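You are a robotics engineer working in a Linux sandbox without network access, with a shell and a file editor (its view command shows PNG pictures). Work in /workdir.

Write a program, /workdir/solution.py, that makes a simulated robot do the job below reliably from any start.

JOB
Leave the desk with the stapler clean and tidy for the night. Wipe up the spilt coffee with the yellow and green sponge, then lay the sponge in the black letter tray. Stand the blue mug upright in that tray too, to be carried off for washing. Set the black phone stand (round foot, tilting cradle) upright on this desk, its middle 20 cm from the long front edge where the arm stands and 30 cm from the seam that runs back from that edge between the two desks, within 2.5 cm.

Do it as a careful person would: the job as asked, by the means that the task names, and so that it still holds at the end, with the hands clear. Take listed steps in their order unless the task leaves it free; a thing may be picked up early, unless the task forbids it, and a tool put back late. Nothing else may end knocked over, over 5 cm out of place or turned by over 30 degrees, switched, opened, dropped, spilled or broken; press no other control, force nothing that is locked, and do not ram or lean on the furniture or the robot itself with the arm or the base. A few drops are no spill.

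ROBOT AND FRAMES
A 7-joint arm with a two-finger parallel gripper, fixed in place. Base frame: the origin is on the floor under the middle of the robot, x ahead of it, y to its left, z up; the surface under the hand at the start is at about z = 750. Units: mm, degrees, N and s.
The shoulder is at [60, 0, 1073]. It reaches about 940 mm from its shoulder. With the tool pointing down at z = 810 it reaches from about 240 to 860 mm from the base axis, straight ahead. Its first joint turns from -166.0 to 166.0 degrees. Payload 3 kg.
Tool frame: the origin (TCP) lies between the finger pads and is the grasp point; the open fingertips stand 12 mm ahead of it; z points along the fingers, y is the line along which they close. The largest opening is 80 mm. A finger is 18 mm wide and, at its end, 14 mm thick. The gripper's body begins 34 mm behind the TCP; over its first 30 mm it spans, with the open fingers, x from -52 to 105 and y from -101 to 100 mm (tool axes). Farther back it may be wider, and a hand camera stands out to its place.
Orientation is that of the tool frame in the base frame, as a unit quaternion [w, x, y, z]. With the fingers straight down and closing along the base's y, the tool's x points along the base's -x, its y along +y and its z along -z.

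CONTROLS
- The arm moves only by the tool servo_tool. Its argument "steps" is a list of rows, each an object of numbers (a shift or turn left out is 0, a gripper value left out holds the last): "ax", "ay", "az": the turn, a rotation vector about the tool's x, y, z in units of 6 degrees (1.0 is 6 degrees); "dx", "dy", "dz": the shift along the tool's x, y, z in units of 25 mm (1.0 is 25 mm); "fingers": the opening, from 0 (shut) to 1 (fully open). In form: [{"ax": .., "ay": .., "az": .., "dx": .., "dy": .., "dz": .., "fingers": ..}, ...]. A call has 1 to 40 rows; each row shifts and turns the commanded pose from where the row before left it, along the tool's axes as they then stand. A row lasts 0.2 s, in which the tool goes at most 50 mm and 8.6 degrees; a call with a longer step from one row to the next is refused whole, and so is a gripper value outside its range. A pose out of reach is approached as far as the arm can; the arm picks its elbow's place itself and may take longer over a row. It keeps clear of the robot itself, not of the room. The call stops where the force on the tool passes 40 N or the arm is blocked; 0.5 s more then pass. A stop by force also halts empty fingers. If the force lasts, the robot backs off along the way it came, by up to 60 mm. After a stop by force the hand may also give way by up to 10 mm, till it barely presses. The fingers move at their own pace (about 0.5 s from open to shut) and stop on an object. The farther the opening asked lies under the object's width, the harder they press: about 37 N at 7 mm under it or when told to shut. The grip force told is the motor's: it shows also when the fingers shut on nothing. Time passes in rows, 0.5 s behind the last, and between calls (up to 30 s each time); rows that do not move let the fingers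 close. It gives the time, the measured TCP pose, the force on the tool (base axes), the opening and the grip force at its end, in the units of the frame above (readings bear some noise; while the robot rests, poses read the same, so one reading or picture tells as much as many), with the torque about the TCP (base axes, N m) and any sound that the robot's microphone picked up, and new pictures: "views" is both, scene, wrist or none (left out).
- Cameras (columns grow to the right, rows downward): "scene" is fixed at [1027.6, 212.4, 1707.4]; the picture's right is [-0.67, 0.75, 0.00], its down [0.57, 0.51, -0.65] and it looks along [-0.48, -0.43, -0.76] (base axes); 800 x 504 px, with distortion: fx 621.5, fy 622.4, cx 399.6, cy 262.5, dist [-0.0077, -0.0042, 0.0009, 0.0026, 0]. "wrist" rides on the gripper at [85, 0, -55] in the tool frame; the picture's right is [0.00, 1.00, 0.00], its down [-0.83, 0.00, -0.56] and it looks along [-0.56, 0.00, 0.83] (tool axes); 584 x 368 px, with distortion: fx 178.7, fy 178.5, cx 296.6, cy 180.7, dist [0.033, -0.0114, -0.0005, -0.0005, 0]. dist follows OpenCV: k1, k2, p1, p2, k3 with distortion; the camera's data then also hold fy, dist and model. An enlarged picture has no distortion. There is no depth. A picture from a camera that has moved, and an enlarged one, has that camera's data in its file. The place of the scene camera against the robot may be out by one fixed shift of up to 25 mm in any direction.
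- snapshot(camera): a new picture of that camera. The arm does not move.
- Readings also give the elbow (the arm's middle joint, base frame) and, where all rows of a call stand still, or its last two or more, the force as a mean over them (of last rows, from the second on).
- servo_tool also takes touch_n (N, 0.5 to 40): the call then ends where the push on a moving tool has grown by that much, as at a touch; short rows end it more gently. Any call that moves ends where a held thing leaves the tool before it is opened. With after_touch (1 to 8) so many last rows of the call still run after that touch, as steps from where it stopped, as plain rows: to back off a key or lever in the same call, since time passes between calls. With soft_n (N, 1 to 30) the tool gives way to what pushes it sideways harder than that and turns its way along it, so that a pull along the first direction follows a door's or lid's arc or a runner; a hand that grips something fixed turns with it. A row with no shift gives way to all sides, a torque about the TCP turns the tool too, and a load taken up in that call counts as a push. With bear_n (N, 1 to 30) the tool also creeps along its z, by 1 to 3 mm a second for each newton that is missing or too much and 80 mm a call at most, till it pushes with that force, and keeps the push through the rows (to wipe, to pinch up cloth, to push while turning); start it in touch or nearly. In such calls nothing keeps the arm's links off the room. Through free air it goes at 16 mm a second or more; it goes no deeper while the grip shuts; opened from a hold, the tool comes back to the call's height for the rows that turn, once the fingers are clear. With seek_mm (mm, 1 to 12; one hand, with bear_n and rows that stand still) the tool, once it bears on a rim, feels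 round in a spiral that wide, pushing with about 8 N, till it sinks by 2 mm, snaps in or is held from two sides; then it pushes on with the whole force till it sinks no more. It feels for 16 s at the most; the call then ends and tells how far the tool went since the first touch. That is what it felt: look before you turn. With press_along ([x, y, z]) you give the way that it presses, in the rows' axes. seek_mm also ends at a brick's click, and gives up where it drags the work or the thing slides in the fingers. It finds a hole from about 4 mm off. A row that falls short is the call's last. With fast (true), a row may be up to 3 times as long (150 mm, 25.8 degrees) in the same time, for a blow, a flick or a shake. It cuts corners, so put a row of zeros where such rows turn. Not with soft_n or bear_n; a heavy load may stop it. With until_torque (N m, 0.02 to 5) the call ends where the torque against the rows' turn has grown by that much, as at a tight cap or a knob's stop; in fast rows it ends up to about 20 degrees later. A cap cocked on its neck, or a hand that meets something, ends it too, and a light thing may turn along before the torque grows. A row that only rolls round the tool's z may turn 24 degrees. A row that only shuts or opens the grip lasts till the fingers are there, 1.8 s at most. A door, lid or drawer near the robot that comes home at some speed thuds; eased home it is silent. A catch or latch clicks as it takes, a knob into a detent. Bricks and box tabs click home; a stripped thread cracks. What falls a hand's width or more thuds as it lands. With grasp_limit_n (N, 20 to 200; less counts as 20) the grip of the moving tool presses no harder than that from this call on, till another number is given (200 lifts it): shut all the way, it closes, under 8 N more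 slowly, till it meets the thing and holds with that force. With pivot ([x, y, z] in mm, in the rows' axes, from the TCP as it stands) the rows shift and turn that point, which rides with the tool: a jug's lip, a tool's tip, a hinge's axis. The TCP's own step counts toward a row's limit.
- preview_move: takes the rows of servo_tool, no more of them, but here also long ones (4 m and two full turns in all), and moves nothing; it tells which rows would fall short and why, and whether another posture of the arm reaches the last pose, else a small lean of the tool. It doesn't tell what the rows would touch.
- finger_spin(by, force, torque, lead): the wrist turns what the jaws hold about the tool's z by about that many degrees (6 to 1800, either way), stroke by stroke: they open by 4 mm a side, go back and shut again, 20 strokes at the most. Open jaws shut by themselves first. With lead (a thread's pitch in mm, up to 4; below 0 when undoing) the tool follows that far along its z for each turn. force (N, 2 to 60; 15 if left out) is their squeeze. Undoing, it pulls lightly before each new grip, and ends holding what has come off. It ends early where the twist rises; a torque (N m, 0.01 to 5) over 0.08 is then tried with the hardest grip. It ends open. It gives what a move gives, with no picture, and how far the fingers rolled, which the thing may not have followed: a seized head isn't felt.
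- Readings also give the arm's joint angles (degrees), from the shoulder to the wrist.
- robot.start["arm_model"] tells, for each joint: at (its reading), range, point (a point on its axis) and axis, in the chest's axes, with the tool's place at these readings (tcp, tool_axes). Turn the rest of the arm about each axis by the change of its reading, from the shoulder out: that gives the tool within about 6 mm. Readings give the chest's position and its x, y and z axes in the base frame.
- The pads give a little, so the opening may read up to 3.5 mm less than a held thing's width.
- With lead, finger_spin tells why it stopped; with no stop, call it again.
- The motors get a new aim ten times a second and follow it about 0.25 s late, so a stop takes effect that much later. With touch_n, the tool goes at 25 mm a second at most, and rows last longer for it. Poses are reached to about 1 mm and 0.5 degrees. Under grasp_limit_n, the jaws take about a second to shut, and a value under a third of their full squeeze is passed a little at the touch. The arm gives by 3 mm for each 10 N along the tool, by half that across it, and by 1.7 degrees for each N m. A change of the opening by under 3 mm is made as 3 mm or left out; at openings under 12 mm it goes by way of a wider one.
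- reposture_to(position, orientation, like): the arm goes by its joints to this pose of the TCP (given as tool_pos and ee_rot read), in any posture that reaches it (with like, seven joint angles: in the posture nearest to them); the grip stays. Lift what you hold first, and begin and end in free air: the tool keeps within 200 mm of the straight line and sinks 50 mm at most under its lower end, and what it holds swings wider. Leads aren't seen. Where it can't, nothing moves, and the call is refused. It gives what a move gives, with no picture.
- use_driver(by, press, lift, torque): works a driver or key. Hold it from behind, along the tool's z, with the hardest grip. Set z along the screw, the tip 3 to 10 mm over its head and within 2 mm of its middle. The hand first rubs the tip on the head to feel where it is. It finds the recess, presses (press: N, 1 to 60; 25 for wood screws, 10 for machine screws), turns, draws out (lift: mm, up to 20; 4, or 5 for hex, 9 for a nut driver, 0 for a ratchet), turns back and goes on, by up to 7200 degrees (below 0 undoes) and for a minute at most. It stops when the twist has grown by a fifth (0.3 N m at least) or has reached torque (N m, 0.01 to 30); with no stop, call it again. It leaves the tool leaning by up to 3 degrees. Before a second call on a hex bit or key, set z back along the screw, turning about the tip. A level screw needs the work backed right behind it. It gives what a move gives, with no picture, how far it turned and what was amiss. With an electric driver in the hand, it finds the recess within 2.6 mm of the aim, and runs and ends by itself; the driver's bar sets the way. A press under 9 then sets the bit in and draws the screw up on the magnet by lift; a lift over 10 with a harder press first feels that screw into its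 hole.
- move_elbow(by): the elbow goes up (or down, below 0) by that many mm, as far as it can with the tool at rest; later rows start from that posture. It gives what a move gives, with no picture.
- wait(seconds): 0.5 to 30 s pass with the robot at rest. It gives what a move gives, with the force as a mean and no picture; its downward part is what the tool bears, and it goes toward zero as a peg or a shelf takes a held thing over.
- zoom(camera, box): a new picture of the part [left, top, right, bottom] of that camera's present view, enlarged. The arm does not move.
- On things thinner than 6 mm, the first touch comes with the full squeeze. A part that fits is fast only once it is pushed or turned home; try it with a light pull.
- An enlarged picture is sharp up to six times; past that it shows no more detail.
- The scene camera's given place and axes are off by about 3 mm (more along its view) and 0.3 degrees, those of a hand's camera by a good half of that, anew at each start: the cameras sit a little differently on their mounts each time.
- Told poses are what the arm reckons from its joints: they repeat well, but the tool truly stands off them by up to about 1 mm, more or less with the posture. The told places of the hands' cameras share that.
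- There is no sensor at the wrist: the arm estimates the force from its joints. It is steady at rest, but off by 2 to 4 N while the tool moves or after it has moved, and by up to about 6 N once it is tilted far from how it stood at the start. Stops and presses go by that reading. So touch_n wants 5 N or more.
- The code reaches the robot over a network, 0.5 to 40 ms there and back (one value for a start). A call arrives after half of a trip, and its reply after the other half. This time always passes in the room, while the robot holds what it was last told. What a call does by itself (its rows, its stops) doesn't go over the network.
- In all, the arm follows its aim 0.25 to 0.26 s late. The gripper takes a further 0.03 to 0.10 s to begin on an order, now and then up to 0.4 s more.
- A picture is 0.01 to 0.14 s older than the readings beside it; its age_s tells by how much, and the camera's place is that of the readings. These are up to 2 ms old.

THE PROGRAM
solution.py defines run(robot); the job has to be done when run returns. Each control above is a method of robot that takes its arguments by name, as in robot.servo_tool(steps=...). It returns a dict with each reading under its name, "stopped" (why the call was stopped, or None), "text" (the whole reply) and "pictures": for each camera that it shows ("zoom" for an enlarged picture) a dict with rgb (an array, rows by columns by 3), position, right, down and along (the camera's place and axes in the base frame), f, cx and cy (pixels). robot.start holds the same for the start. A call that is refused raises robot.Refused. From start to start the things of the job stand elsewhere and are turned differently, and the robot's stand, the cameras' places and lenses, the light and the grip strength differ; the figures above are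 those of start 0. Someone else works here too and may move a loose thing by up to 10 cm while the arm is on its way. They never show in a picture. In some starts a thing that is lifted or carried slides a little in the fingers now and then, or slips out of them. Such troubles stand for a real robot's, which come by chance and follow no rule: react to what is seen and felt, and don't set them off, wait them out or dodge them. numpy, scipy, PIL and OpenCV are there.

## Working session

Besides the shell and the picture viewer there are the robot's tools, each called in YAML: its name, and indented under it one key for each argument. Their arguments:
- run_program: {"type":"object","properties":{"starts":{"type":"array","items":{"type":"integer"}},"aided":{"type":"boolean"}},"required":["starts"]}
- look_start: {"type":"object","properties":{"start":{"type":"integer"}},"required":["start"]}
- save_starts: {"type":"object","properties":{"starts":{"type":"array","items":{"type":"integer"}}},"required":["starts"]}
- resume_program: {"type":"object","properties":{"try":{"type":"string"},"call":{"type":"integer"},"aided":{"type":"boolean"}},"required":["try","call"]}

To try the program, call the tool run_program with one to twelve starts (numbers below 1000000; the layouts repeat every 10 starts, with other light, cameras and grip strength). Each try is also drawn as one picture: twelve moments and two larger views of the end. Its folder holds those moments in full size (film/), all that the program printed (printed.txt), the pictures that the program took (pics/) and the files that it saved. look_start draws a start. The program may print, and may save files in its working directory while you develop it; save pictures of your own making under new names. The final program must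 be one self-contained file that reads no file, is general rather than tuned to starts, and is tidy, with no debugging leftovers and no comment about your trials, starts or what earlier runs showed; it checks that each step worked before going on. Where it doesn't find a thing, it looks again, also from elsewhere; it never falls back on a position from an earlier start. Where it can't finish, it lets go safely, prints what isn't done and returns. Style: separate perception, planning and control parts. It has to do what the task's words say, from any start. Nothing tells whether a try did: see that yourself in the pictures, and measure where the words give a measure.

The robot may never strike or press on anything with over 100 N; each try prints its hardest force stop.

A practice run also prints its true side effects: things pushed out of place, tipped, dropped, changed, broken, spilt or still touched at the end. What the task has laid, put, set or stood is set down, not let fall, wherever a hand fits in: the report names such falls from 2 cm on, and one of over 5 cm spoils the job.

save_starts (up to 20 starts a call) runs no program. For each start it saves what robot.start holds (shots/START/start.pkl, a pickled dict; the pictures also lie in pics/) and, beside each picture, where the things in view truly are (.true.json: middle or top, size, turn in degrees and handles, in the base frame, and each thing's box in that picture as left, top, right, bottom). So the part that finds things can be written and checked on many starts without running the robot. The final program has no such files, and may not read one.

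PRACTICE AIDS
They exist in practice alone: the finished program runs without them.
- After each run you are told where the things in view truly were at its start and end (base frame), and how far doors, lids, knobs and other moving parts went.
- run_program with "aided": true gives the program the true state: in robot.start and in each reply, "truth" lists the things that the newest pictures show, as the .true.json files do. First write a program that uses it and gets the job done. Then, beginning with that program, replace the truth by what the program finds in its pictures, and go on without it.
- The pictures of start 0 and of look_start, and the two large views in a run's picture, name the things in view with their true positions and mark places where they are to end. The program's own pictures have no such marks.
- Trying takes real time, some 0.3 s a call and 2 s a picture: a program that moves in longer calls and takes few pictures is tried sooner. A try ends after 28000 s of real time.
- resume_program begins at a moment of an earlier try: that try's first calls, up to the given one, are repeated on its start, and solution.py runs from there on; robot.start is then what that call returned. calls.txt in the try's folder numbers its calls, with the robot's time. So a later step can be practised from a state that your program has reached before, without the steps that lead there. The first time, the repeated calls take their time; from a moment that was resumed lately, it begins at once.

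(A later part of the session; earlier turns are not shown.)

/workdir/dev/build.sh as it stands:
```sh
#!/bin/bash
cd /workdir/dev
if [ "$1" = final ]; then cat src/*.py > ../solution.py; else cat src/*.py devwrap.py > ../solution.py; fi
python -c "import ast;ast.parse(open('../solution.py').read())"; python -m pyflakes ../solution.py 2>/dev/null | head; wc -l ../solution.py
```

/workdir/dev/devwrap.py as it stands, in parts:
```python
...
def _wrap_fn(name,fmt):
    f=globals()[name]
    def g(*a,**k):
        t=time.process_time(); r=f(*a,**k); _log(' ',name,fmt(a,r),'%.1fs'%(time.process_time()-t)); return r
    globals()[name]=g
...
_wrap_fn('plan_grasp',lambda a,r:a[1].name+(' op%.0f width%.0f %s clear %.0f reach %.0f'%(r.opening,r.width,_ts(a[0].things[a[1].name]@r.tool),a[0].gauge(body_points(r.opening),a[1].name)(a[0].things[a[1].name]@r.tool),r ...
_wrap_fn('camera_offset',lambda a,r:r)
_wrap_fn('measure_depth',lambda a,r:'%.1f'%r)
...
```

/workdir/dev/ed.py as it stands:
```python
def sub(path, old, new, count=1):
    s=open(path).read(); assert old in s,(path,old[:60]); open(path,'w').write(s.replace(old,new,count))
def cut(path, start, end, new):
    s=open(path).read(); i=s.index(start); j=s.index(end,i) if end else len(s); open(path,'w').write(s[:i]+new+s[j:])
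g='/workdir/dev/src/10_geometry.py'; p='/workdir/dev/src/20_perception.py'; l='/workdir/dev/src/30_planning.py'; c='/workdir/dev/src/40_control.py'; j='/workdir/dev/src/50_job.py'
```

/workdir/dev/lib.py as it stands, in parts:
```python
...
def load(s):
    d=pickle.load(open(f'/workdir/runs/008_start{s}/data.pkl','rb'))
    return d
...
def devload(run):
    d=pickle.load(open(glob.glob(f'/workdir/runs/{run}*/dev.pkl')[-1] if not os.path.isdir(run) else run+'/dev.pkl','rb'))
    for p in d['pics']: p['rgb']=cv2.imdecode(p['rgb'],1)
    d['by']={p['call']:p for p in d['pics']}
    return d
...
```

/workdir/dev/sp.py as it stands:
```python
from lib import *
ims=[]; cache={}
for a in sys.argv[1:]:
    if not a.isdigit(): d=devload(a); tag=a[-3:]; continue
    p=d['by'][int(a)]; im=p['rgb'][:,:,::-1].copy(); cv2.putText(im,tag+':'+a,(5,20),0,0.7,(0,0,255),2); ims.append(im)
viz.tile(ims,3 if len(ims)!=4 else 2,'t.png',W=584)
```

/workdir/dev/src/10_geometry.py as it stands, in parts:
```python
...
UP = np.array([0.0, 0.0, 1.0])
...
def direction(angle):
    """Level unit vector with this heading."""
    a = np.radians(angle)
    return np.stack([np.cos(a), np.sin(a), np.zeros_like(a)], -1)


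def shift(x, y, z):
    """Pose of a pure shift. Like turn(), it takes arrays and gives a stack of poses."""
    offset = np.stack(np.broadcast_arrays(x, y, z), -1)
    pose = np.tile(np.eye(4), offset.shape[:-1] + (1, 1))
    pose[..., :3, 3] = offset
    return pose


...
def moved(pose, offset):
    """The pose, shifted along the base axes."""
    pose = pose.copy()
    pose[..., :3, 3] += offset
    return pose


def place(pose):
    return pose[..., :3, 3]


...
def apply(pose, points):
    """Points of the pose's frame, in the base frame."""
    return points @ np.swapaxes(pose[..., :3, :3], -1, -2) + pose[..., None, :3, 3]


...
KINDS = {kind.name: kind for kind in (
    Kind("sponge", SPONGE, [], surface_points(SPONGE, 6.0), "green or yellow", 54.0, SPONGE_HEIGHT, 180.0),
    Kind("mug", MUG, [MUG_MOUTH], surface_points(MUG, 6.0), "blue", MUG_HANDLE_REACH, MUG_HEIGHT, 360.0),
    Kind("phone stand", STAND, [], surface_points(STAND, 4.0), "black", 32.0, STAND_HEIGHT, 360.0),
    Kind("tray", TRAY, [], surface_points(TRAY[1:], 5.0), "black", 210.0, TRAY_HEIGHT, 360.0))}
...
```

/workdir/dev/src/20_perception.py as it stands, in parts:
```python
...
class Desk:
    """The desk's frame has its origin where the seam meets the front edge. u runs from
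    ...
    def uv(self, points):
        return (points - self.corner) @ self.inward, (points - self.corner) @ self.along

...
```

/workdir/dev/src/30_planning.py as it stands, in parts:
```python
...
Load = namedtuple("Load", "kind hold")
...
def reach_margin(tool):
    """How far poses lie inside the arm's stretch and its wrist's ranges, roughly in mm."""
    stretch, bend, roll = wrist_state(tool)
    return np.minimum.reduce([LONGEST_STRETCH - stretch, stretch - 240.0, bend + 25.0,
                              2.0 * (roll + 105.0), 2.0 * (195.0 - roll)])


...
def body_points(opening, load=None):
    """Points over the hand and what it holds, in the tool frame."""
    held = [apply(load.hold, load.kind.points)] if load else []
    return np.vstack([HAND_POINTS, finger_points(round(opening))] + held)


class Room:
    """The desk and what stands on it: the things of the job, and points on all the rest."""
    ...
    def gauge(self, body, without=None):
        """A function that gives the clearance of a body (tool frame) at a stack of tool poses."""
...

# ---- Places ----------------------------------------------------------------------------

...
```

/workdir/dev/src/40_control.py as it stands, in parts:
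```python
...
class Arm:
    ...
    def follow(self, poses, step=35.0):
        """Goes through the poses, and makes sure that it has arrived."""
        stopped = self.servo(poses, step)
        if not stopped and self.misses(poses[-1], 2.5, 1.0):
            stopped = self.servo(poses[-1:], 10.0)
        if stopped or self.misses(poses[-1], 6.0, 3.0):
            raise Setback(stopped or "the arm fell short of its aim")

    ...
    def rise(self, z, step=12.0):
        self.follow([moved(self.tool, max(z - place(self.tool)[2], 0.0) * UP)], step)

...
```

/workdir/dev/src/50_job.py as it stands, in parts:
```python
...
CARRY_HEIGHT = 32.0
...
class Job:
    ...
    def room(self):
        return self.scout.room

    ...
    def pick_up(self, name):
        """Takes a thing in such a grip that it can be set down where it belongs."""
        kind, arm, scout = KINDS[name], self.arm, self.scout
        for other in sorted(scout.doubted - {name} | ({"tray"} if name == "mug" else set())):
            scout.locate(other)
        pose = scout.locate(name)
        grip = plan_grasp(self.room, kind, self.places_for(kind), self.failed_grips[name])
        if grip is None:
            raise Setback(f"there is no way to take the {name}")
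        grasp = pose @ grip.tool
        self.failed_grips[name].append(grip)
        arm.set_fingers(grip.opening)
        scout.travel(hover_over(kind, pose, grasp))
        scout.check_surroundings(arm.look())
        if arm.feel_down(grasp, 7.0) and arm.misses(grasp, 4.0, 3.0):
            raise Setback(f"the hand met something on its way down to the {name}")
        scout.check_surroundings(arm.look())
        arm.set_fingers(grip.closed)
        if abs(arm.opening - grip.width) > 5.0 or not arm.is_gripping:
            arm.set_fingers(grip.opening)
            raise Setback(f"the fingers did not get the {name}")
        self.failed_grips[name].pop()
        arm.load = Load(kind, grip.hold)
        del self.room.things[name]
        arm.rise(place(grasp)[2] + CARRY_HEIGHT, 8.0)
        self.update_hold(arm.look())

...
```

```bash
cd /workdir; ls runs | tail -20; grep -v servo runs/017_start104/log.txt | cut -c1-170 | grep -v "TRUTH" | head -120; cat runs/017_start104/printed.txt
```

```text
008_start26
008_start27
008_start28
008_start29
011_start102
012_start102
013_start102
014_start100
014_start101
014_start103
014_start104
014_start105
014_start106
014_start107
014_start108
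014_start109
015_start104
016_start104
017_start104
017_start106
[  0   0.0] SURVEY
[  9   9.2]   camera_offset [-0.4  1.2 -1.8] 0.1s
[  9   9.2]   find_desk (array([200.6, 156. , 750. ]), 'yaw 0.01 depth 613.4') 0.7s
[  9   9.2] LOCATE tray
[ 11  13.2]   fit_standing tray (503.5 -771.8 750.0 y85 l0) m0.92 s1.00 g0.26 0.3s
[ 11  13.2] LOCATE sponge
[ 13  17.0]   fit_standing sponge (353.3 -288.0 750.0 y-178 l0) m0.98 s1.00 g0.02 0.2s
[ 13  17.0] LOCATE mug
[ 17  21.6]   fit_standing mug (540.6 -533.4 750.0 y36 l0) m0.88 s1.00 g0.15 0.8s
[ 17  21.6] LOCATE phone stand
[ 25  30.5]   fit_standing phone stand (765.9 -211.6 750.0 y-153 l0) m0.91 s1.00 g0.09 3.1s
[ 33  41.3]   fit_standing phone stand (766.2 -211.7 750.0 y-154 l0) m0.89 s1.00 g0.10 3.0s
[ 33  41.3]   measure_depth 611.4 0.0s
[ 33  41.3]   raised_points 3872 0.7s
[ 33  41.3]   find_spill (array([ 481.9, -367.3,  750. ]), 3920) 0.1s
[ 37  50.4]   find_spill (array([ 480.9, -368.7,  750. ]), 4008) 0.1s
[ 37  50.4] WIPE_UP
[ 37  50.4] PICK_UP sponge
[ 37  50.4] LOCATE sponge
[ 39  52.6]   fit_standing sponge (353.4 -287.9 750.0 y-177 l0) m0.98 s1.00 g0.02 0.2s
[ 39  52.6]   plan_grasp sponge op80 width28 (353.4 -287.9 774.4 tw47 t24) clear 40 reach 12 2.2s
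[ 43  59.9]   fit_near sponge (352.1 -288.4 750.0 y-176 l0) m0.89 s1.00 g0.02 d1.3 0.0s
[ 45  64.1]   fit_near sponge (353.5 -291.8 750.0 y-177 l0) m0.80 s0.85 g0.00 d3.9 0.0s
[ 48  68.2]   plan_wipe (9, '(483.5 -436.6 774.4 tw-59 t24)') 3.1s
[ 49  72.2]    REPOSTURE [-80, 17, 39, 150, 87, 7, -132] [-77, 16, 36, 150, 87, 8, -132] 
[ 50  73.4]    REPOSTURE [-95, 22, 54, 150, 81, 1, -129] [-94, 21, 52, 150, 81, 1, -129] 
[ 51  74.5]    REPOSTURE [-105, 27, 62, 153, 67, -5, -119] [-105, 27, 62, 153, 65, -6, -117] 
[ 52  75.7]    REPOSTURE [-108, 28, 63, 156, 49, -7, -103] [-109, 28, 63, 157, 46, -7, -101] 
[ 53  76.8]    REPOSTURE [-110, 28, 61, 159, 31, -8, -88] [-110, 28, 61, 158, 34, -8, -91] 
[ 54  77.9]    REPOSTURE [-110, 27, 57, 160, 12, -8, -73] [-110, 27, 58, 160, 15, -8, -76] 
[ 57  82.7]    REPOSTURE [-69, 26, 29, 149, 30, -19, -37] [-68, 26, 28, 149, 28, -19, -35] 
[ 58  83.7]    REPOSTURE [-63, 24, 20, 150, 15, -18, -23] [-64, 24, 22, 150, 18, -18, -26] 
[ 60  86.5]    REPOSTURE [-23, 28, -14, 140, 31, -10, -3] [-23, 28, -13, 140, 34, -10, -5] 
[ 61  87.6]    REPOSTURE [-22, 28, -18, 142, 14, -10, 13] [-23, 28, -13, 140, 34, -10, -5] 
[ 63  90.3]    REPOSTURE [3, 40, -40, 129, 31, 7, 31] [3, 40, -40, 129, 31, 6, 31] 
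[ 64  91.5]    REPOSTURE [-2, 37, -37, 130, 13, 5, 45] [-2, 38, -37, 130, 15, 5, 43] 
[ 66  92.8]   fit_near tray (501.6 -767.5 750.0 y79 l0) m0.85 s0.15 g0.01 d4.6 0.0s
[ 66  92.8]   fit_near mug (541.6 -536.4 750.0 y40 l0) m0.83 s0.39 g0.02 d3.2 0.0s
[ 82 155.9] DESK_IS_CLEAN
[ 87 161.7]   coffee_left 0.016 0.99 0.0s
[ 87 161.7] SET_DOWN
[ 89 167.2]   fit_near tray (507.4 -770.7 750.0 y84 l0) m0.77 s0.80 g0.01 d4.0 0.0s
[ 89 167.2]   fit_near mug (540.6 -533.4 750.0 y36 l0) m0.00 s0.00 g0.00 d0.0 0.0s
[ 90 174.2] LET_GO
[ 92 176.9] IS_IN_TRAY sponge
[ 92 176.9] LOCATE tray
[ 94 179.8]   fit_standing tray (504.1 -772.7 750.0 y86 l0) m0.92 s0.89 g0.28 0.3s
[ 94 179.8] LOCATE sponge
[ 96 182.0]   fit_standing sponge (509.4 -721.2 754.0 y84 l0) m0.94 s1.00 g0.24 0.2s
[ 96 182.0] PICK_UP mug
[ 96 182.0] LOCATE tray
[ 98 184.0]   fit_standing tray (504.4 -773.3 750.0 y86 l0) m0.92 s0.89 g0.28 0.3s
[ 98 184.0] LOCATE mug
[102 188.0]   fit_standing mug (540.0 -532.7 750.0 y36 l0) m0.87 s1.00 g0.15 0.9s
[102 188.0]   plan_grasp mug op36 width6 (517.2 -560.6 823.0 tw11 t0) clear 40 reach 74 0.6s
[105 192.7]   fit_near tray (504.0 -770.7 750.0 y86 l0) m0.84 s0.82 g0.01 d2.7 0.0s
[105 192.7]   fit_near mug (539.7 -533.0 750.0 y36 l0) m0.87 s1.00 g0.00 d0.4 0.0s
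[105 192.7]   fit_near sponge (507.0 -718.2 754.0 y85 l0) m0.86 s0.58 g0.03 d3.8 0.0s
[107 197.8]   fit_near tray (480.8 -769.3 750.0 y85 l0) m0.91 s0.60 g0.01 d24.0 0.0s
[107 197.8]   fit_near mug (541.0 -533.7 750.0 y37 l0) m0.93 s0.89 g0.02 d1.4 0.0s
[107 197.8]   fit_near sponge (505.4 -701.2 754.0 y84 l0) m0.22 s0.13 g0.02 d20.4 0.0s
[110 200.2]   fit_held mug (539.6 -531.8 783.7 y36 l1) m0.96 s0.84 g0.05 dx1.8 dz-2.9 rot-0.4 0.1s
[110 200.2] SET_DOWN
[112 206.1]   fit_held mug (419.9 -727.9 841.2 y-64 l1) m0.96 s0.85 g0.06 dx2.1 dz-2.3 rot0.9 0.1s
[112 206.1]   fit_near tray (503.8 -766.8 750.0 y85 l0) m0.93 s0.62 g0.03 d6.5 0.0s
[112 206.1]   fit_near sponge (510.4 -721.9 754.0 y85 l0) m0.94 s0.97 g0.01 d1.2 0.0s
[113 212.8] LET_GO
[115 215.5] IS_IN_TRAY mug
[115 215.5] LOCATE tray
[117 219.8]   fit_standing tray (505.1 -770.4 750.0 y85 l0) m0.89 s0.74 g0.32 0.3s
[117 219.8] LOCATE mug
[121 224.1]   fit_standing mug (417.0 -728.1 754.0 y-64 l0) m0.87 s1.00 g0.11 1.1s
[121 224.1] PICK_UP phone stand
[121 224.1] LOCATE phone stand
[129 234.1]   fit_standing phone stand (766.4 -211.8 750.0 y-153 l0) m0.88 s1.00 g0.09 3.3s
[129 234.1]   measure_depth 611.8 0.0s
[129 234.1]   raised_points 3476 0.8s
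[129 234.1]   plan_grasp phone stand op36 width9 (764.1 -220.4 807.0 tw32 t35) clear 20 reach 30 3.5s
[133 246.3]   fit_near phone stand (764.6 -213.6 750.0 y-155 l0) m0.84 s0.97 g0.04 d2.6 0.0s
[135 250.6]   fit_near phone stand (765.7 -213.6 750.0 y-155 l0) m0.90 s0.91 g0.06 d2.0 0.0s
[138 253.0]   fit_held phone stand (765.8 -211.2 781.7 y-166 l1) m0.84 s0.84 g0.01 dx0.5 dz-0.6 rot1.5 0.0s
[138 253.0] SET_DOWN
[141 258.0]    REPOSTURE [-74, 34, 53, 133, 32, 7, -90] [-74, 34, 53, 133, 30, 7, -89] 
[142 259.1]    REPOSTURE [-79, 37, 55, 134, 13, 5, -76] [-79, 37, 55, 134, 12, 5, -75] 
[146 263.5]   fit_held phone stand (400.5 -144.5 781.4 y-130 l0) m0.83 s0.88 g0.04 dx1.0 dz0.9 rot-0.0 0.0s
[147 266.8] LET_GO
[149 269.3] STAND_IS_IN_PLACE
[149 269.3] LOCATE phone stand
[159 279.5]   fit_standing phone stand (399.4 -144.8 750.0 y-128 l0) m0.85 s1.00 g0.06 2.4s
[159 279.5]   measure_depth 611.8 0.0s
[159 279.5]   raised_points 22 0.7s
[159 279.5] DESK_IS_CLEAN
[161 286.5]   coffee_left 0.015 1.00 0.0s
[161 286.5] IS_IN_TRAY sponge
[161 286.5] LOCATE tray
[163 289.8]   fit_standing tray (503.9 -771.1 750.0 y85 l0) m0.90 s0.74 g0.32 0.3s
[163 289.8] LOCATE sponge
[165 291.9]   fit_standing sponge (509.3 -721.0 754.0 y85 l0) m0.94 s1.00 g0.24 0.1s
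[165 291.9] IS_IN_TRAY mug
[165 291.9] LOCATE tray
[167 293.9]   fit_standing tray (504.3 -769.3 750.0 y85 l0) m0.90 s0.74 g0.32 0.3s
[167 293.9] LOCATE mug
[171 298.1]   fit_standing mug (416.6 -728.1 754.0 y-65 l0) m0.87 s1.00 g0.11 1.1s
[171 298.1] STAND_IS_IN_PLACE
[171 298.1] LOCATE phone stand
[179 307.6]   fit_standing phone stand (399.3 -144.8 750.0 y-128 l0) m0.85 s1.00 g0.06 2.5s
[179 307.6]   measure_depth 611.8 0.0s
[179 307.6]   raised_points 5 0.7s
[179 307.6] FREE_HAND
[180 313.8] END real 519 s
The desk is clean and tidy.
```

```bash
cd /workdir; ls runs/017_start104 runs/017_start104/film; sed -n '/PICK_UP phone stand/,/LET_GO/p' runs/017_start104/log.txt | cut -c1-190; python - <<'E'
import pickle
d=pickle.load(open('/workdir/runs/017_start104/dev.pkl','rb'))
for p in d['pics']:
    for t in p['truth'] or []:
        if 'ball' in t['name']:
            print(p['call'],{k:v for k,v in t.items() if k not in('box','corners')})
E
```

```text
runs/017_start104:
calls.txt
dev.pkl
film
film.png
log.txt
pics
printed.txt
solution.py

runs/017_start104/film:
00_0s.png
01_13s.png
02_37s.png
03_64s.png
04_84s.png
05_105s.png
06_120s.png
07_151s.png
08_184s.png
09_224s.png
10_271s.png
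11_314s.png
[121 224.1] PICK_UP phone stand
[121 224.1] LOCATE phone stand
[122 229.3]    servo 17  [752, -269] 979.3 F [0, -1, 0] w 34.7 0.0 q [-17, 52, -7, 50, 5, 88, -6]  
[124 231.1]    servo 6  [764, -148] 989.1 F [-1, -1, 0] w 34.7 0.0 q [-6, 39, -8, 73, 6, 73, 2]  
[126 232.5]    servo 3  [691, -127] 1010.7 F [0, -2, -1] w 34.7 0.1 q [-2, 15, -10, 111, 3, 44, 4]  
[128 234.1]    servo 5  [656, -242] 1010.2 F [-2, 0, -1] w 34.7 0.0 q [-10, 15, -12, 111, 6, 45, -10]  
[129 234.1]   fit_standing phone stand (766.4 -211.8 750.0 y-153 l0) m0.88 s1.00 g0.09 3.3s
[129 234.1]   measure_depth 611.8 0.0s
[129 234.1]   raised_points 3476 0.8s
[129 234.1]   plan_grasp phone stand op36 width9 (764.1 -220.4 807.0 tw32 t35) clear 20 reach 30 3.5s
[130 243.7]    servo 1  [656, -242] 1010.3 F [-1, 0, -1] w 34.7 0.0 q [-10, 15, -12, 111, 6, 44, -10]  
[131 245.0]    servo 4  [708, -230] 921.1 F [-2, 0, 1] w 34.7 0.0 q [-21, 27, 2, 112, 23, 19, -41]  
[132 246.3]    servo 4  [764, -220] 858.1 F [-1, 0, -1] w 34.7 0.0 q [-36, 43, 22, 101, 32, 12, -69]  
[133 246.3]   fit_near phone stand (764.6 -213.6 750.0 y-155 l0) m0.84 s0.97 g0.04 d2.6 0.0s
[134 250.6]    servo 18 {'touch_n': 7.0} [764, -220] 807.4 F [-2, 0, 0] w 34.7 0.2 q [-37, 50, 24, 99, 32, 7, -71]  
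[135 250.6]   fit_near phone stand (765.7 -213.6 750.0 y-155 l0) m0.90 s0.91 g0.06 d2.0 0.0s
[136 251.7]    servo 1  [764, -220] 807.5 F [-2, 0, 0] w 8.8 22.8 q [-37, 50, 24, 99, 32, 7, -71]  
[136 251.7]       TRUTH phone stand [764, -212, 761, -166, 0]
[137 253.0]    servo 4  [764, -220] 838.6 F [-2, 1, -2] w 8.7 23.0 q [-37, 46, 23, 100, 32, 10, -69]  
[137 253.0]       TRUTH phone stand [764, -212, 791, -166, 0]
[137 253.0]       TRUTH camera ball head [743, -141, 768, -89, 0]
[138 253.0]   fit_held phone stand (765.8 -211.2 781.7 y-166 l1) m0.84 s0.84 g0.01 dx0.5 dz-0.6 rot1.5 0.0s
[138 253.0] SET_DOWN
[139 255.1]    servo 6  [692, -210] 889.0 F [-1, 0, -1] w 8.7 22.7 q [-48, 32, 32, 117, 39, 11, -80]  
[139 255.1]       TRUTH phone stand [691, -202, 842, -161, 0]
[140 256.8]    servo 6  [604, -194] 858.7 F [-1, 0, -1] w 8.7 22.6 q [-66, 29, 46, 131, 48, 10, -102]  
[140 256.8]       TRUTH phone stand [602, -186, 812, -152, 0]
[141 258.0]    REPOSTURE [-74, 34, 53, 133, 32, 7, -90] [-74, 34, 53, 133, 30, 7, -89] 
[142 259.1]    REPOSTURE [-79, 37, 55, 134, 13, 5, -76] [-79, 37, 55, 134, 12, 5, -75] 
[143 260.9]    servo 6  [518, -176] 839.1 F [-1, 1, -1] w 8.7 23.0 q [-96, 38, 63, 147, 6, 5, -85]  
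[143 260.9]       TRUTH phone stand [515, -169, 792, -143, 0]
[144 262.4]    servo 5  [447, -162] 838.6 F [0, -1, -1] w 8.7 23.3 q [-112, 37, 71, 157, 1, 10, -92]  
[144 262.4]       TRUTH phone stand [443, -155, 792, -135, 0]
[145 263.5]    servo 3  [403, -154] 839.7 F [0, 0, -2] w 8.7 23.2 q [-124, 36, 76, 162, -2, 14, -96]  
[145 263.5]       TRUTH phone stand [398, -147, 793, -130, 0]
[146 263.5]   fit_held phone stand (400.5 -144.5 781.4 y-130 l0) m0.83 s0.88 g0.04 dx1.0 dz0.9 rot-0.0 0.0s
[147 266.8]    servo 15 {'touch_n': 5.0} [403, -154] 806.9 F [0, 0, 0] w 8.7 22.7 q [-114, 39, 66, 160, -3, 10, -98] stopped in row 13: TOUCH; the commanded pose now lies on the row's line, 
[147 266.8]       TRUTH phone stand [398, -147, 761, -130, 0]
[147 266.8] LET_GO
13 {'name': 'camera ball head', 'centre': [743.0, -139.0, 767.0], 'size': [35.0, 63.0, 35.0], 'yaw': -90.0, 'tilt': 0, 'foot_top_z': [750.0, 785.0]}
17 {'name': 'ball head camera plate', 'centre': [767.0, -158.0, 767.0], 'moves': 'turns', 'axis': [0.0, 0.0, 1.0], 'pivot': [767.0, -139.0, 767.0], 'now': -0.0, 'shut_open': [0.0, 120.0]}
17 {'name': 'camera ball head', 'centre': [743.0, -139.0, 767.0], 'size': [35.0, 63.0, 35.0], 'yaw': -90.0, 'tilt': 0, 'foot_top_z': [750.0, 785.0]}
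17 {'name': 'ball head thumb screw', 'centre': [746.0, -111.0, 768.0], 'handles': [[746.0, -109.0, 768.0]], 'moves': 'turns', 'axis': [0.0, -1.0, 0.0], 'pivot': [746.0, -119.0, 768.0], 'now': 0.0, 'shut_open': [0.0, 180.0]}
19 {'name': 'ball head camera plate', 'centre': [767.0, -158.0, 767.0], 'moves': 'turns', 'axis': [0.0, 0.0, 1.0], 'pivot': [767.0, -139.0, 767.0], 'now': -0.0, 'shut_open': [0.0, 120.0]}
19 {'name': 'camera ball head', 'centre': [743.0, -139.0, 767.0], 'size': [35.0, 63.0, 35.0], 'yaw': -90.0, 'tilt': 0, 'foot_top_z': [750.0, 785.0]}
19 {'name': 'ball head thumb screw', 'centre': [746.0, -111.0, 768.0], 'handles': [[746.0, -109.0, 768.0]], 'moves': 'turns', 'axis': [0.0, -1.0, 0.0], 'pivot': [746.0, -119.0, 768.0], 'now': 0.0, 'shut_open': [0.0, 180.0]}
21 {'name': 'ball head thumb screw', 'centre': [746.0, -111.0, 768.0], 'handles': [[746.0, -109.0, 768.0]], 'moves': 'turns', 'axis': [0.0, -1.0, 0.0], 'pivot': [746.0, -119.0, 768.0], 'now': 0.0, 'shut_open': [0.0, 180.0]}
21 {'name': 'camera ball head', 'centre': [743.0, -139.0, 767.0], 'size': [35.0, 63.0, 35.0], 'yaw': -90.0, 'tilt': 0, 'foot_top_z': [750.0, 785.0]}
21 {'name': 'ball head camera plate', 'centre': [767.0, -158.0, 767.0], 'moves': 'turns', 'axis': [0.0, 0.0, 1.0], 'pivot': [767.0, -139.0, 767.0], 'now': -0.0, 'shut_open': [0.0, 120.0]}
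23 {'name': 'ball head thumb screw', 'centre': [746.0, -111.0, 768.0], 'handles': [[746.0, -109.0, 768.0]], 'moves': 'turns', 'axis': [0.0, -1.0, 0.0], 'pivot': [746.0, -119.0, 768.0], 'now': 0.0, 'shut_open': [0.0, 180.0]}
23 {'name': 'camera ball head', 'centre': [743.0, -139.0, 767.0], 'size': [35.0, 63.0, 35.0], 'yaw': -90.0, 'tilt': 0, 'foot_top_z': [750.0, 785.0]}
23 {'name': 'ball head camera plate', 'centre': [767.0, -158.0, 767.0], 'moves': 'turns', 'axis': [0.0, 0.0, 1.0], 'pivot': [767.0, -139.0, 767.0], 'now': -0.0, 'shut_open': [0.0, 120.0]}
25 {'name': 'camera ball head', 'centre': [743.0, -139.0, 767.0], 'size': [35.0, 63.0, 35.0], 'yaw': -90.0, 'tilt': 0, 'foot_top_z': [750.0, 785.0]}
25 {'name': 'ball head camera plate', 'centre': [767.0, -158.0, 767.0], 'moves': 'turns', 'axis': [0.0, 0.0, 1.0], 'pivot': [767.0, -139.0, 767.0], 'now': -0.0, 'shut_open': [0.0, 120.0]}
25 {'name': 'ball head thumb screw', 'centre': [746.0, -111.0, 768.0], 'handles': [[746.0, -109.0, 768.0]], 'moves': 'turns', 'axis': [0.0, -1.0, 0.0], 'pivot': [746.0, -119.0, 768.0], 'now': 0.0, 'shut_open': [0.0, 180.0]}
27 {'name': 'ball head camera plate', 'centre': [767.0, -158.0, 767.0], 'moves': 'turns', 'axis': [0.0, 0.0, 1.0], 'pivot': [767.0, -139.0, 767.0], 'now': -0.0, 'shut_open': [0.0, 120.0]}
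27 {'name': 'camera ball head', 'centre': [743.0, -139.0, 767.0], 'size': [35.0, 63.0, 35.0], 'yaw': -90.0, 'tilt': 0, 'foot_top_z': [750.0, 785.0]}
27 {'name': 'ball head thumb screw', 'centre': [746.0, -111.0, 768.0], 'handles': [[746.0, -109.0, 768.0]], 'moves': 'turns', 'axis': [0.0, -1.0, 0.0], 'pivot': [746.0, -119.0, 768.0], 'now': 0.0, 'shut_open': [0.0, 180.0]}
29 {'name': 'camera ball head', 'centre': [743.0, -139.0, 767.0], 'size': [35.0, 63.0, 35.0], 'yaw': -90.0, 'tilt': 0, 'foot_top_z': [750.0, 785.0]}
29 {'name': 'ball head camera plate', 'centre': [767.0, -158.0, 767.0], 'moves': 'turns', 'axis': [0.0, 0.0, 1.0], 'pivot': [767.0, -139.0, 767.0], 'now': -0.0, 'shut_open': [0.0, 120.0]}
29 {'name': 'ball head thumb screw', 'centre': [746.0, -111.0, 768.0], 'handles': [[746.0, -109.0, 768.0]], 'moves': 'turns', 'axis': [0.0, -1.0, 0.0], 'pivot': [746.0, -119.0, 768.0], 'now': 0.0, 'shut_open': [0.0, 180.0]}
31 {'name': 'camera ball head', 'centre': [743.0, -139.0, 767.0], 'size': [35.0, 63.0, 35.0], 'yaw': -90.0, 'tilt': 0, 'foot_top_z': [750.0, 785.0]}
31 {'name': 'ball head thumb screw', 'centre': [746.0, -111.0, 768.0], 'handles': [[746.0, -109.0, 768.0]], 'moves': 'turns', 'axis': [0.0, -1.0, 0.0], 'pivot': [746.0, -119.0, 768.0], 'now': 0.0, 'shut_open': [0.0, 180.0]}
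31 {'name': 'ball head camera plate', 'centre': [767.0, -158.0, 767.0], 'moves': 'turns', 'axis': [0.0, 0.0, 1.0], 'pivot': [767.0, -139.0, 767.0], 'now': -0.0, 'shut_open': [0.0, 120.0]}
33 {'name': 'camera ball head', 'centre': [743.0, -139.0, 767.0], 'size': [35.0, 63.0, 35.0], 'yaw': -90.0, 'tilt': 0, 'foot_top_z': [750.0, 785.0]}
33 {'name': 'ball head camera plate', 'centre': [767.0, -158.0, 767.0], 'moves': 'turns', 'axis': [0.0, 0.0, 1.0], 'pivot': [767.0, -139.0, 767.0], 'now': -0.0, 'shut_open': [0.0, 120.0]}
33 {'name': 'ball head thumb screw', 'centre': [746.0, -111.0, 768.0], 'handles': [[746.0, -109.0, 768.0]], 'moves': 'turns', 'axis': [0.0, -1.0, 0.0], 'pivot': [746.0, -119.0, 768.0], 'now': 0.0, 'shut_open': [0.0, 180.0]}
35 {'name': 'camera ball head', 'centre': [743.0, -139.0, 767.0], 'size': [35.0, 63.0, 35.0], 'yaw': -90.0, 'tilt': 0, 'foot_top_z': [750.0, 785.0]}
35 {'name': 'ball head camera plate', 'centre': [767.0, -158.0, 767.0], 'moves': 'turns', 'axis': [0.0, 0.0, 1.0], 'pivot': [767.0, -139.0, 767.0], 'now': -0.0, 'shut_open': [0.0, 120.0]}
37 {'name': 'camera ball head', 'centre': [743.0, -139.0, 767.0], 'size': [35.0, 63.0, 35.0], 'yaw': -90.0, 'tilt': 0, 'foot_top_z': [750.0, 785.0]}
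37 {'name': 'ball head camera plate', 'centre': [767.0, -158.0, 767.0], 'moves': 'turns', 'axis': [0.0, 0.0, 1.0], 'pivot': [767.0, -139.0, 767.0], 'now': -0.0, 'shut_open': [0.0, 120.0]}
37 {'name': 'ball head thumb screw', 'centre': [746.0, -111.0, 768.0], 'handles': [[746.0, -109.0, 768.0]], 'moves': 'turns', 'axis': [0.0, -1.0, 0.0], 'pivot': [746.0, -119.0, 768.0], 'now': 0.0, 'shut_open': [0.0, 180.0]}
39 {'name': 'camera ball head', 'centre': [743.0, -139.0, 767.0], 'size': [35.0, 63.0, 35.0], 'yaw': -90.0, 'tilt': 0, 'foot_top_z': [750.0, 785.0]}
43 {'name': 'camera ball head', 'centre': [743.0, -139.0, 767.0], 'size': [35.0, 63.0, 35.0], 'yaw': -90.0, 'tilt': 0, 'foot_top_z': [750.0, 785.0]}
43 {'name': 'ball head thumb screw', 'centre': [746.0, -111.0, 768.0], 'handles': [[746.0, -109.0, 768.0]], 'moves': 'turns', 'axis': [0.0, -1.0, 0.0], 'pivot': [746.0, -119.0, 768.0], 'now': 0.0, 'shut_open': [0.0, 180.0]}
43 {'name': 'ball head camera plate', 'centre': [767.0, -158.0, 767.0], 'moves': 'turns', 'axis': [0.0, 0.0, 1.0], 'pivot': [767.0, -139.0, 767.0], 'now': -0.0, 'shut_open': [0.0, 120.0]}
45 {'name': 'camera ball head', 'centre': [743.0, -139.0, 767.0], 'size': [35.0, 63.0, 35.0], 'yaw': -90.0, 'tilt': 0, 'foot_top_z': [750.0, 785.0]}
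45 {'name': 'ball head thumb screw', 'centre': [746.0, -111.0, 768.0], 'handles': [[746.0, -109.0, 768.0]], 'moves': 'turns', 'axis': [0.0, -1.0, 0.0], 'pivot': [746.0, -119.0, 768.0], 'now': 0.0, 'shut_open': [0.0, 180.0]}
45 {'name': 'ball head camera plate', 'centre': [767.0, -158.0, 767.0], 'moves': 'turns', 'axis': [0.0, 0.0, 1.0], 'pivot': [767.0, -139.0, 767.0], 'now': -0.0, 'shut_open': [0.0, 120.0]}
48 {'name': 'camera ball head', 'centre': [743.0, -139.0, 767.0], 'size': [35.0, 63.0, 35.0], 'yaw': -90.0, 'tilt': 0, 'foot_top_z': [750.0, 785.0]}
48 {'name': 'ball head thumb screw', 'centre': [746.0, -111.0, 768.0], 'handles': [[746.0, -109.0, 768.0]], 'moves': 'turns', 'axis': [0.0, -1.0, 0.0], 'pivot': [746.0, -119.0, 768.0], 'now': 0.0, 'shut_open': [0.0, 180.0]}
48 {'name': 'ball head camera plate', 'centre': [767.0, -158.0, 767.0], 'moves': 'turns', 'axis': [0.0, 0.0, 1.0], 'pivot': [767.0, -139.0, 767.0], 'now': -0.0, 'shut_open': [0.0, 120.0]}
66 {'name': 'camera ball head', 'centre': [743.0, -139.0, 767.0], 'size': [35.0, 63.0, 35.0], 'yaw': -90.0, 'tilt': 0, 'foot_top_z': [750.0, 785.0]}
66 {'name': 'ball head camera plate', 'centre': [767.0, -158.0, 767.0], 'moves': 'turns', 'axis': [0.0, 0.0, 1.0], 'pivot': [767.0, -139.0, 767.0], 'now': -0.0, 'shut_open': [0.0, 120.0]}
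66 {'name': 'ball head thumb screw', 'centre': [746.0, -111.0, 768.0], 'handles': [[746.0, -109.0, 768.0]], 'moves': 'turns', 'axis': [0.0, -1.0, 0.0], 'pivot': [746.0, -119.0, 768.0], 'now': 0.0, 'shut_open': [0.0, 180.0]}
87 {'name': 'camera ball head', 'centre': [743.0, -139.0, 767.0], 'size': [35.0, 63.0, 35.0], 'yaw': -90.0, 'tilt': 0, 'foot_top_z': [750.0, 785.0]}
87 {'name': 'ball head camera plate', 'centre': [767.0, -158.0, 767.0], 'moves': 'turns', 'axis': [0.0, 0.0, 1.0], 'pivot': [767.0, -139.0, 767.0], 'now': -0.0, 'shut_open': [0.0, 120.0]}
87 {'name': 'ball head thumb screw', 'centre': [746.0, -111.0, 768.0], 'handles': [[746.0, -109.0, 768.0]], 'moves': 'turns', 'axis': [0.0, -1.0, 0.0], 'pivot': [746.0, -119.0, 768.0], 'now': 0.0, 'shut_open': [0.0, 180.0]}
102 {'name': 'ball head camera plate', 'centre': [767.0, -158.0, 767.0], 'moves': 'turns', 'axis': [0.0, 0.0, 1.0], 'pivot': [767.0, -139.0, 767.0], 'now': -0.0, 'shut_open': [0.0, 120.0]}
102 {'name': 'camera ball head', 'centre': [743.0, -139.0, 767.0], 'size': [35.0, 63.0, 35.0], 'yaw': -90.0, 'tilt': 0, 'foot_top_z': [750.0, 785.0]}
123 {'name': 'ball head camera plate', 'centre': [767.0, -158.0, 767.0], 'moves': 'turns', 'axis': [0.0, 0.0, 1.0], 'pivot': [767.0, -139.0, 767.0], 'now': -0.0, 'shut_open': [0.0, 120.0]}
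123 {'name': 'camera ball head', 'centre': [743.0, -139.0, 767.0], 'size': [35.0, 63.0, 35.0], 'yaw': -90.0, 'tilt': 0, 'foot_top_z': [750.0, 785.0]}
123 {'name': 'ball head thumb screw', 'centre': [746.0, -111.0, 768.0], 'handles': [[746.0, -109.0, 768.0]], 'moves': 'turns', 'axis': [0.0, -1.0, 0.0], 'pivot': [746.0, -119.0, 768.0], 'now': 0.0, 'shut_open': [0.0, 180.0]}
125 {'name': 'ball head camera plate', 'centre': [767.0, -158.0, 767.0], 'moves': 'turns', 'axis': [0.0, 0.0, 1.0], 'pivot': [767.0, -139.0, 767.0], 'now': -0.0, 'shut_open': [0.0, 120.0]}
125 {'name': 'camera ball head', 'centre': [743.0, -139.0, 767.0], 'size': [35.0, 63.0, 35.0], 'yaw': -90.0, 'tilt': 0, 'foot_top_z': [750.0, 785.0]}
125 {'name': 'ball head thumb screw', 'centre': [746.0, -111.0, 768.0], 'handles': [[746.0, -109.0, 768.0]], 'moves': 'turns', 'axis': [0.0, -1.0, 0.0], 'pivot': [746.0, -119.0, 768.0], 'now': 0.0, 'shut_open': [0.0, 180.0]}
127 {'name': 'camera ball head', 'centre': [743.0, -139.0, 767.0], 'size': [35.0, 63.0, 35.0], 'yaw': -90.0, 'tilt': 0, 'foot_top_z': [750.0, 785.0]}
127 {'name': 'ball head thumb screw', 'centre': [746.0, -111.0, 768.0], 'handles': [[746.0, -109.0, 768.0]], 'moves': 'turns', 'axis': [0.0, -1.0, 0.0], 'pivot': [746.0, -119.0, 768.0], 'now': 0.0, 'shut_open': [0.0, 180.0]}
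127 {'name': 'ball head camera plate', 'centre': [767.0, -158.0, 767.0], 'moves': 'turns', 'axis': [0.0, 0.0, 1.0], 'pivot': [767.0, -139.0, 767.0], 'now': -0.0, 'shut_open': [0.0, 120.0]}
129 {'name': 'camera ball head', 'centre': [743.0, -139.0, 767.0], 'size': [35.0, 63.0, 35.0], 'yaw': -90.0, 'tilt': 0, 'foot_top_z': [750.0, 785.0]}
129 {'name': 'ball head camera plate', 'centre': [767.0, -158.0, 767.0], 'moves': 'turns', 'axis': [0.0, 0.0, 1.0], 'pivot': [767.0, -139.0, 767.0], 'now': -0.0, 'shut_open': [0.0, 120.0]}
129 {'name': 'ball head thumb screw', 'centre': [746.0, -111.0, 768.0], 'handles': [[746.0, -109.0, 768.0]], 'moves': 'turns', 'axis': [0.0, -1.0, 0.0], 'pivot': [746.0, -119.0, 768.0], 'now': 0.0, 'shut_open': [0.0, 180.0]}
133 {'name': 'ball head camera plate', 'centre': [767.0, -158.0, 767.0], 'moves': 'turns', 'axis': [0.0, 0.0, 1.0], 'pivot': [767.0, -139.0, 767.0], 'now': -0.0, 'shut_open': [0.0, 120.0]}
133 {'name': 'camera ball head', 'centre': [743.0, -139.0, 767.0], 'size': [35.0, 63.0, 35.0], 'yaw': -90.0, 'tilt': 0, 'foot_top_z': [750.0, 785.0]}
133 {'name': 'ball head thumb screw', 'centre': [746.0, -111.0, 768.0], 'handles': [[746.0, -109.0, 768.0]], 'moves': 'turns', 'axis': [0.0, -1.0, 0.0], 'pivot': [746.0, -119.0, 768.0], 'now': 0.0, 'shut_open': [0.0, 180.0]}
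135 {'name': 'ball head camera plate', 'centre': [767.0, -158.0, 767.0], 'moves': 'turns', 'axis': [0.0, 0.0, 1.0], 'pivot': [767.0, -139.0, 767.0], 'now': -0.0, 'shut_open': [0.0, 120.0]}
135 {'name': 'camera ball head', 'centre': [743.0, -139.0, 767.0], 'size': [35.0, 63.0, 35.0], 'yaw': -90.0, 'tilt': 0, 'foot_top_z': [750.0, 785.0]}
135 {'name': 'ball head thumb screw', 'centre': [746.0, -111.0, 768.0], 'handles': [[746.0, -109.0, 768.0]], 'moves': 'turns', 'axis': [0.0, -1.0, 0.0], 'pivot': [746.0, -119.0, 768.0], 'now': 0.0, 'shut_open': [0.0, 180.0]}
138 {'name': 'ball head camera plate', 'centre': [767.0, -160.0, 767.0], 'moves': 'turns', 'axis': [0.0, 0.0, 1.0], 'pivot': [767.0, -140.0, 768.0], 'now': 0.9, 'shut_open': [0.0, 120.0]}
138 {'name': 'camera ball head', 'centre': [743.0, -141.0, 768.0], 'size': [35.0, 63.0, 35.0], 'yaw': -89.0, 'tilt': 0, 'foot_top_z': [750.0, 785.0]}
138 {'name': 'ball head thumb screw', 'centre': [746.0, -112.0, 768.0], 'handles': [[745.0, -111.0, 768.0]], 'moves': 'turns', 'axis': [0.01, -1.0, 0.0], 'pivot': [746.0, -121.0, 768.0], 'now': 0.0, 'shut_open': [0.0, 180.0]}
146 {'name': 'camera ball head', 'centre': [743.0, -141.0, 768.0], 'size': [35.0, 63.0, 35.0], 'yaw': -89.0, 'tilt': 0, 'foot_top_z': [750.0, 785.0]}
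146 {'name': 'ball head thumb screw', 'centre': [746.0, -112.0, 768.0], 'handles': [[745.0, -111.0, 768.0]], 'moves': 'turns', 'axis': [0.01, -1.0, 0.0], 'pivot': [746.0, -121.0, 768.0], 'now': 0.0, 'shut_open': [0.0, 180.0]}
146 {'name': 'ball head camera plate', 'centre': [767.0, -160.0, 767.0], 'moves': 'turns', 'axis': [0.0, 0.0, 1.0], 'pivot': [767.0, -140.0, 768.0], 'now': 0.9, 'shut_open': [0.0, 120.0]}
153 {'name': 'camera ball head', 'centre': [743.0, -141.0, 768.0], 'size': [35.0, 63.0, 35.0], 'yaw': -89.0, 'tilt': 0, 'foot_top_z': [750.0, 785.0]}
153 {'name': 'ball head thumb screw', 'centre': [746.0, -112.0, 768.0], 'handles': [[745.0, -111.0, 768.0]], 'moves': 'turns', 'axis': [0.01, -1.0, 0.0], 'pivot': [746.0, -121.0, 768.0], 'now': 0.0, 'shut_open': [0.0, 180.0]}
153 {'name': 'ball head camera plate', 'centre': [767.0, -160.0, 767.0], 'moves': 'turns', 'axis': [0.0, 0.0, 1.0], 'pivot': [767.0, -140.0, 768.0], 'now': 0.9, 'shut_open': [0.0, 120.0]}
155 {'name': 'camera ball head', 'centre': [743.0, -141.0, 768.0], 'size': [35.0, 63.0, 35.0], 'yaw': -89.0, 'tilt': 0, 'foot_top_z': [750.0, 785.0]}
155 {'name': 'ball head thumb screw', 'centre': [746.0, -112.0, 768.0], 'handles': [[745.0, -111.0, 768.0]], 'moves': 'turns', 'axis': [0.01, -1.0, 0.0], 'pivot': [746.0, -121.0, 768.0], 'now': 0.0, 'shut_open': [0.0, 180.0]}
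155 {'name': 'ball head camera plate', 'centre': [767.0, -160.0, 767.0], 'moves': 'turns', 'axis': [0.0, 0.0, 1.0], 'pivot': [767.0, -140.0, 768.0], 'now': 0.9, 'shut_open': [0.0, 120.0]}
157 {'name': 'camera ball head', 'centre': [743.0, -141.0, 768.0], 'size': [35.0, 63.0, 35.0], 'yaw': -89.0, 'tilt': 0, 'foot_top_z': [750.0, 785.0]}
157 {'name': 'ball head thumb screw', 'centre': [746.0, -112.0, 768.0], 'handles': [[745.0, -111.0, 768.0]], 'moves': 'turns', 'axis': [0.01, -1.0, 0.0], 'pivot': [746.0, -121.0, 768.0], 'now': 0.0, 'shut_open': [0.0, 180.0]}
161 {'name': 'camera ball head', 'centre': [743.0, -141.0, 768.0], 'size': [35.0, 63.0, 35.0], 'yaw': -89.0, 'tilt': 0, 'foot_top_z': [750.0, 785.0]}
161 {'name': 'ball head camera plate', 'centre': [767.0, -160.0, 767.0], 'moves': 'turns', 'axis': [0.0, 0.0, 1.0], 'pivot': [767.0, -140.0, 768.0], 'now': 0.9, 'shut_open': [0.0, 120.0]}
161 {'name': 'ball head thumb screw', 'centre': [746.0, -112.0, 768.0], 'handles': [[745.0, -111.0, 768.0]], 'moves': 'turns', 'axis': [0.01, -1.0, 0.0], 'pivot': [746.0, -121.0, 768.0], 'now': 0.0, 'shut_open': [0.0, 180.0]}
173 {'name': 'camera ball head', 'centre': [743.0, -141.0, 768.0], 'size': [35.0, 63.0, 35.0], 'yaw': -89.0, 'tilt': 0, 'foot_top_z': [750.0, 785.0]}
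173 {'name': 'ball head thumb screw', 'centre': [746.0, -112.0, 768.0], 'handles': [[745.0, -111.0, 768.0]], 'moves': 'turns', 'axis': [0.01, -1.0, 0.0], 'pivot': [746.0, -121.0, 768.0], 'now': 0.0, 'shut_open': [0.0, 180.0]}
173 {'name': 'ball head camera plate', 'centre': [767.0, -160.0, 767.0], 'moves': 'turns', 'axis': [0.0, 0.0, 1.0], 'pivot': [767.0, -140.0, 768.0], 'now': 0.9, 'shut_open': [0.0, 120.0]}
175 {'name': 'camera ball head', 'centre': [743.0, -141.0, 768.0], 'size': [35.0, 63.0, 35.0], 'yaw': -89.0, 'tilt': 0, 'foot_top_z': [750.0, 785.0]}
175 {'name': 'ball head thumb screw', 'centre': [746.0, -112.0, 768.0], 'handles': [[745.0, -111.0, 768.0]], 'moves': 'turns', 'axis': [0.01, -1.0, 0.0], 'pivot': [746.0, -121.0, 768.0], 'now': 0.0, 'shut_open': [0.0, 180.0]}
175 {'name': 'ball head camera plate', 'centre': [767.0, -160.0, 767.0], 'moves': 'turns', 'axis': [0.0, 0.0, 1.0], 'pivot': [767.0, -140.0, 768.0], 'now': 0.9, 'shut_open': [0.0, 120.0]}
177 {'name': 'camera ball head', 'centre': [743.0, -141.0, 768.0], 'size': [35.0, 63.0, 35.0], 'yaw': -89.0, 'tilt': 0, 'foot_top_z': [750.0, 785.0]}
177 {'name': 'ball head thumb screw', 'centre': [746.0, -112.0, 768.0], 'handles': [[745.0, -111.0, 768.0]], 'moves': 'turns', 'axis': [0.01, -1.0, 0.0], 'pivot': [746.0, -121.0, 768.0], 'now': 0.0, 'shut_open': [0.0, 180.0]}
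```

```bash
cd /workdir/dev; python sp.py 017_start104 125 133 135 138 && echo ok
```

```text
ok
```

View /workdir/dev/t.png

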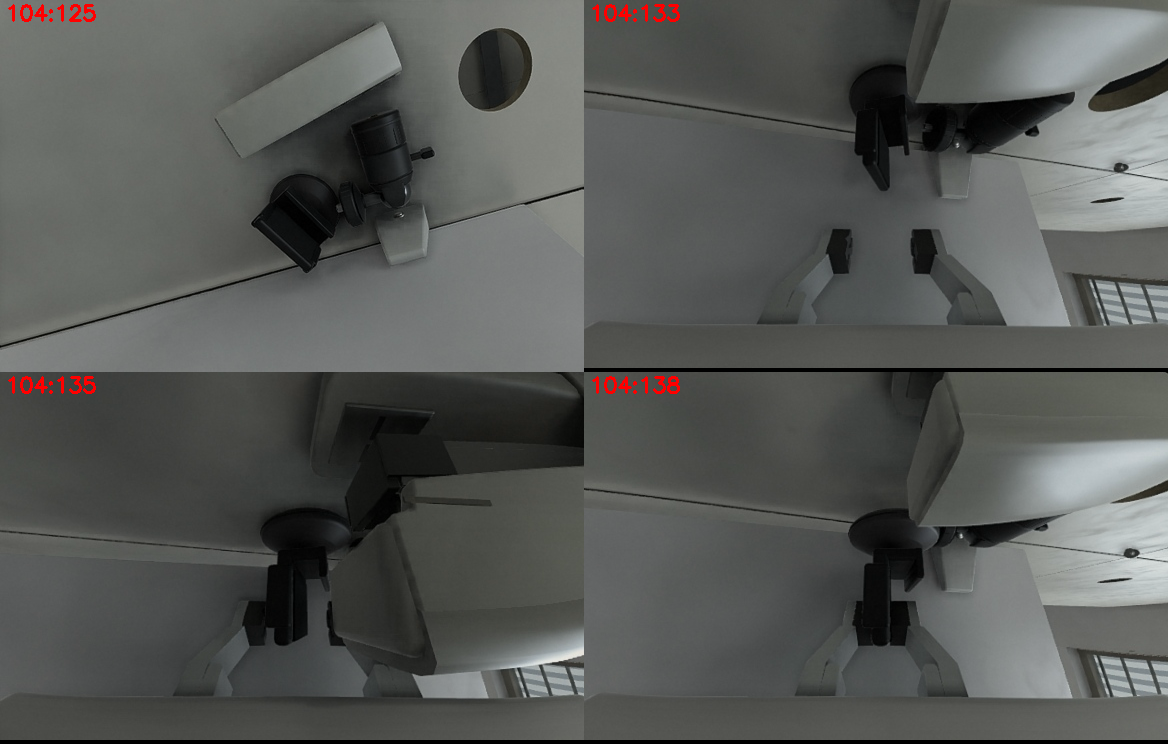

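```bash
cd /workdir/dev; python - <<'E'
from ed import *
sub(l,'''# ---- Places ------''','''def plan_lift(room, load, opening, tool, height):
    """Tool poses that lift the load, edging it away from whatever stands close beside it."""
    asides = np.vstack([np.zeros(3), 9.0 * direction(np.arange(0.0, 360.0, 20.0))])
    offsets = asides[:, None] + np.array([2.0, 14.0, height])[:, None] * UP
    lifts = shift(*np.moveaxis(offsets, -1, 0)) @ tool
    hand_gap, load_gap = (room.gauge(body, load.kind.name)(lifts).min(-1)
                          for body in (body_points(opening), apply(load.hold, load.kind.points)))
    worth = np.minimum(hand_gap, 15.0) + np.minimum(load_gap, 12.0) - 0.2 * np.linalg.norm(asides, axis=1)
    return lifts[np.argmax(np.where(reach_margin(lifts).min(-1) > -3.0, worth, -np.inf))][[0, -1]]


# ---- Places ------''')
sub(j,'''        arm.rise(place(grasp)[2] + CARRY_HEIGHT, 8.0)
''','''        arm.follow(plan_lift(self.room, arm.load, arm.opening, arm.tool, CARRY_HEIGHT), 8.0)
''')
s=open('devwrap.py').read()
s=s.replace("_wrap_fn('camera_offset'","_wrap_fn('plan_lift',lambda a,r:place(r[0])-place(a[3]))\n_wrap_fn('camera_offset'")
open('devwrap.py','w').write(s)
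E
./build.sh
cat > pl.py <<'E'
from lib import *
for r in ('017_start104','017_start106'):
    d=devload(r); R=Room(Desk(**{k:d['desk'][k] for k in('corner','inward','along','depth')})); R.things=dict(d['things']); R.clutter=d['clutter']; del R.things['phone stand']
    ps=[p for p in d['pics'] if p['load'] and p['load'][0]=='phone stand']
    p=ps[0]; T=moved(p['T'],-31*UP); L=Load(KINDS['phone stand'],p['load'][1])
    t=time.time(); o=plan_lift(R,L,9,T,32.); print(place(o)-place(T),time.time()-t, R.desk.uv(place(T)),R.desk.uv(place(o[0])))
E
python pl.py
```

```text
1641 ../solution.py
[[-4.5  -7.79  2.  ]
 [-4.5  -7.79 32.  ]] 0.19550275802612305 (np.float64(563.3597555948354), np.float64(376.08884381593504)) (np.float64(558.8588492370318), np.float64(383.88254909380396))
[[ 1.56 -8.86  2.  ]
 [ 1.56 -8.86 32.  ]] 0.3186213970184326 (np.float64(571.5766480402436), np.float64(360.7086015781444)) (np.float64(562.711750158503), np.float64(362.26217344526515))
```

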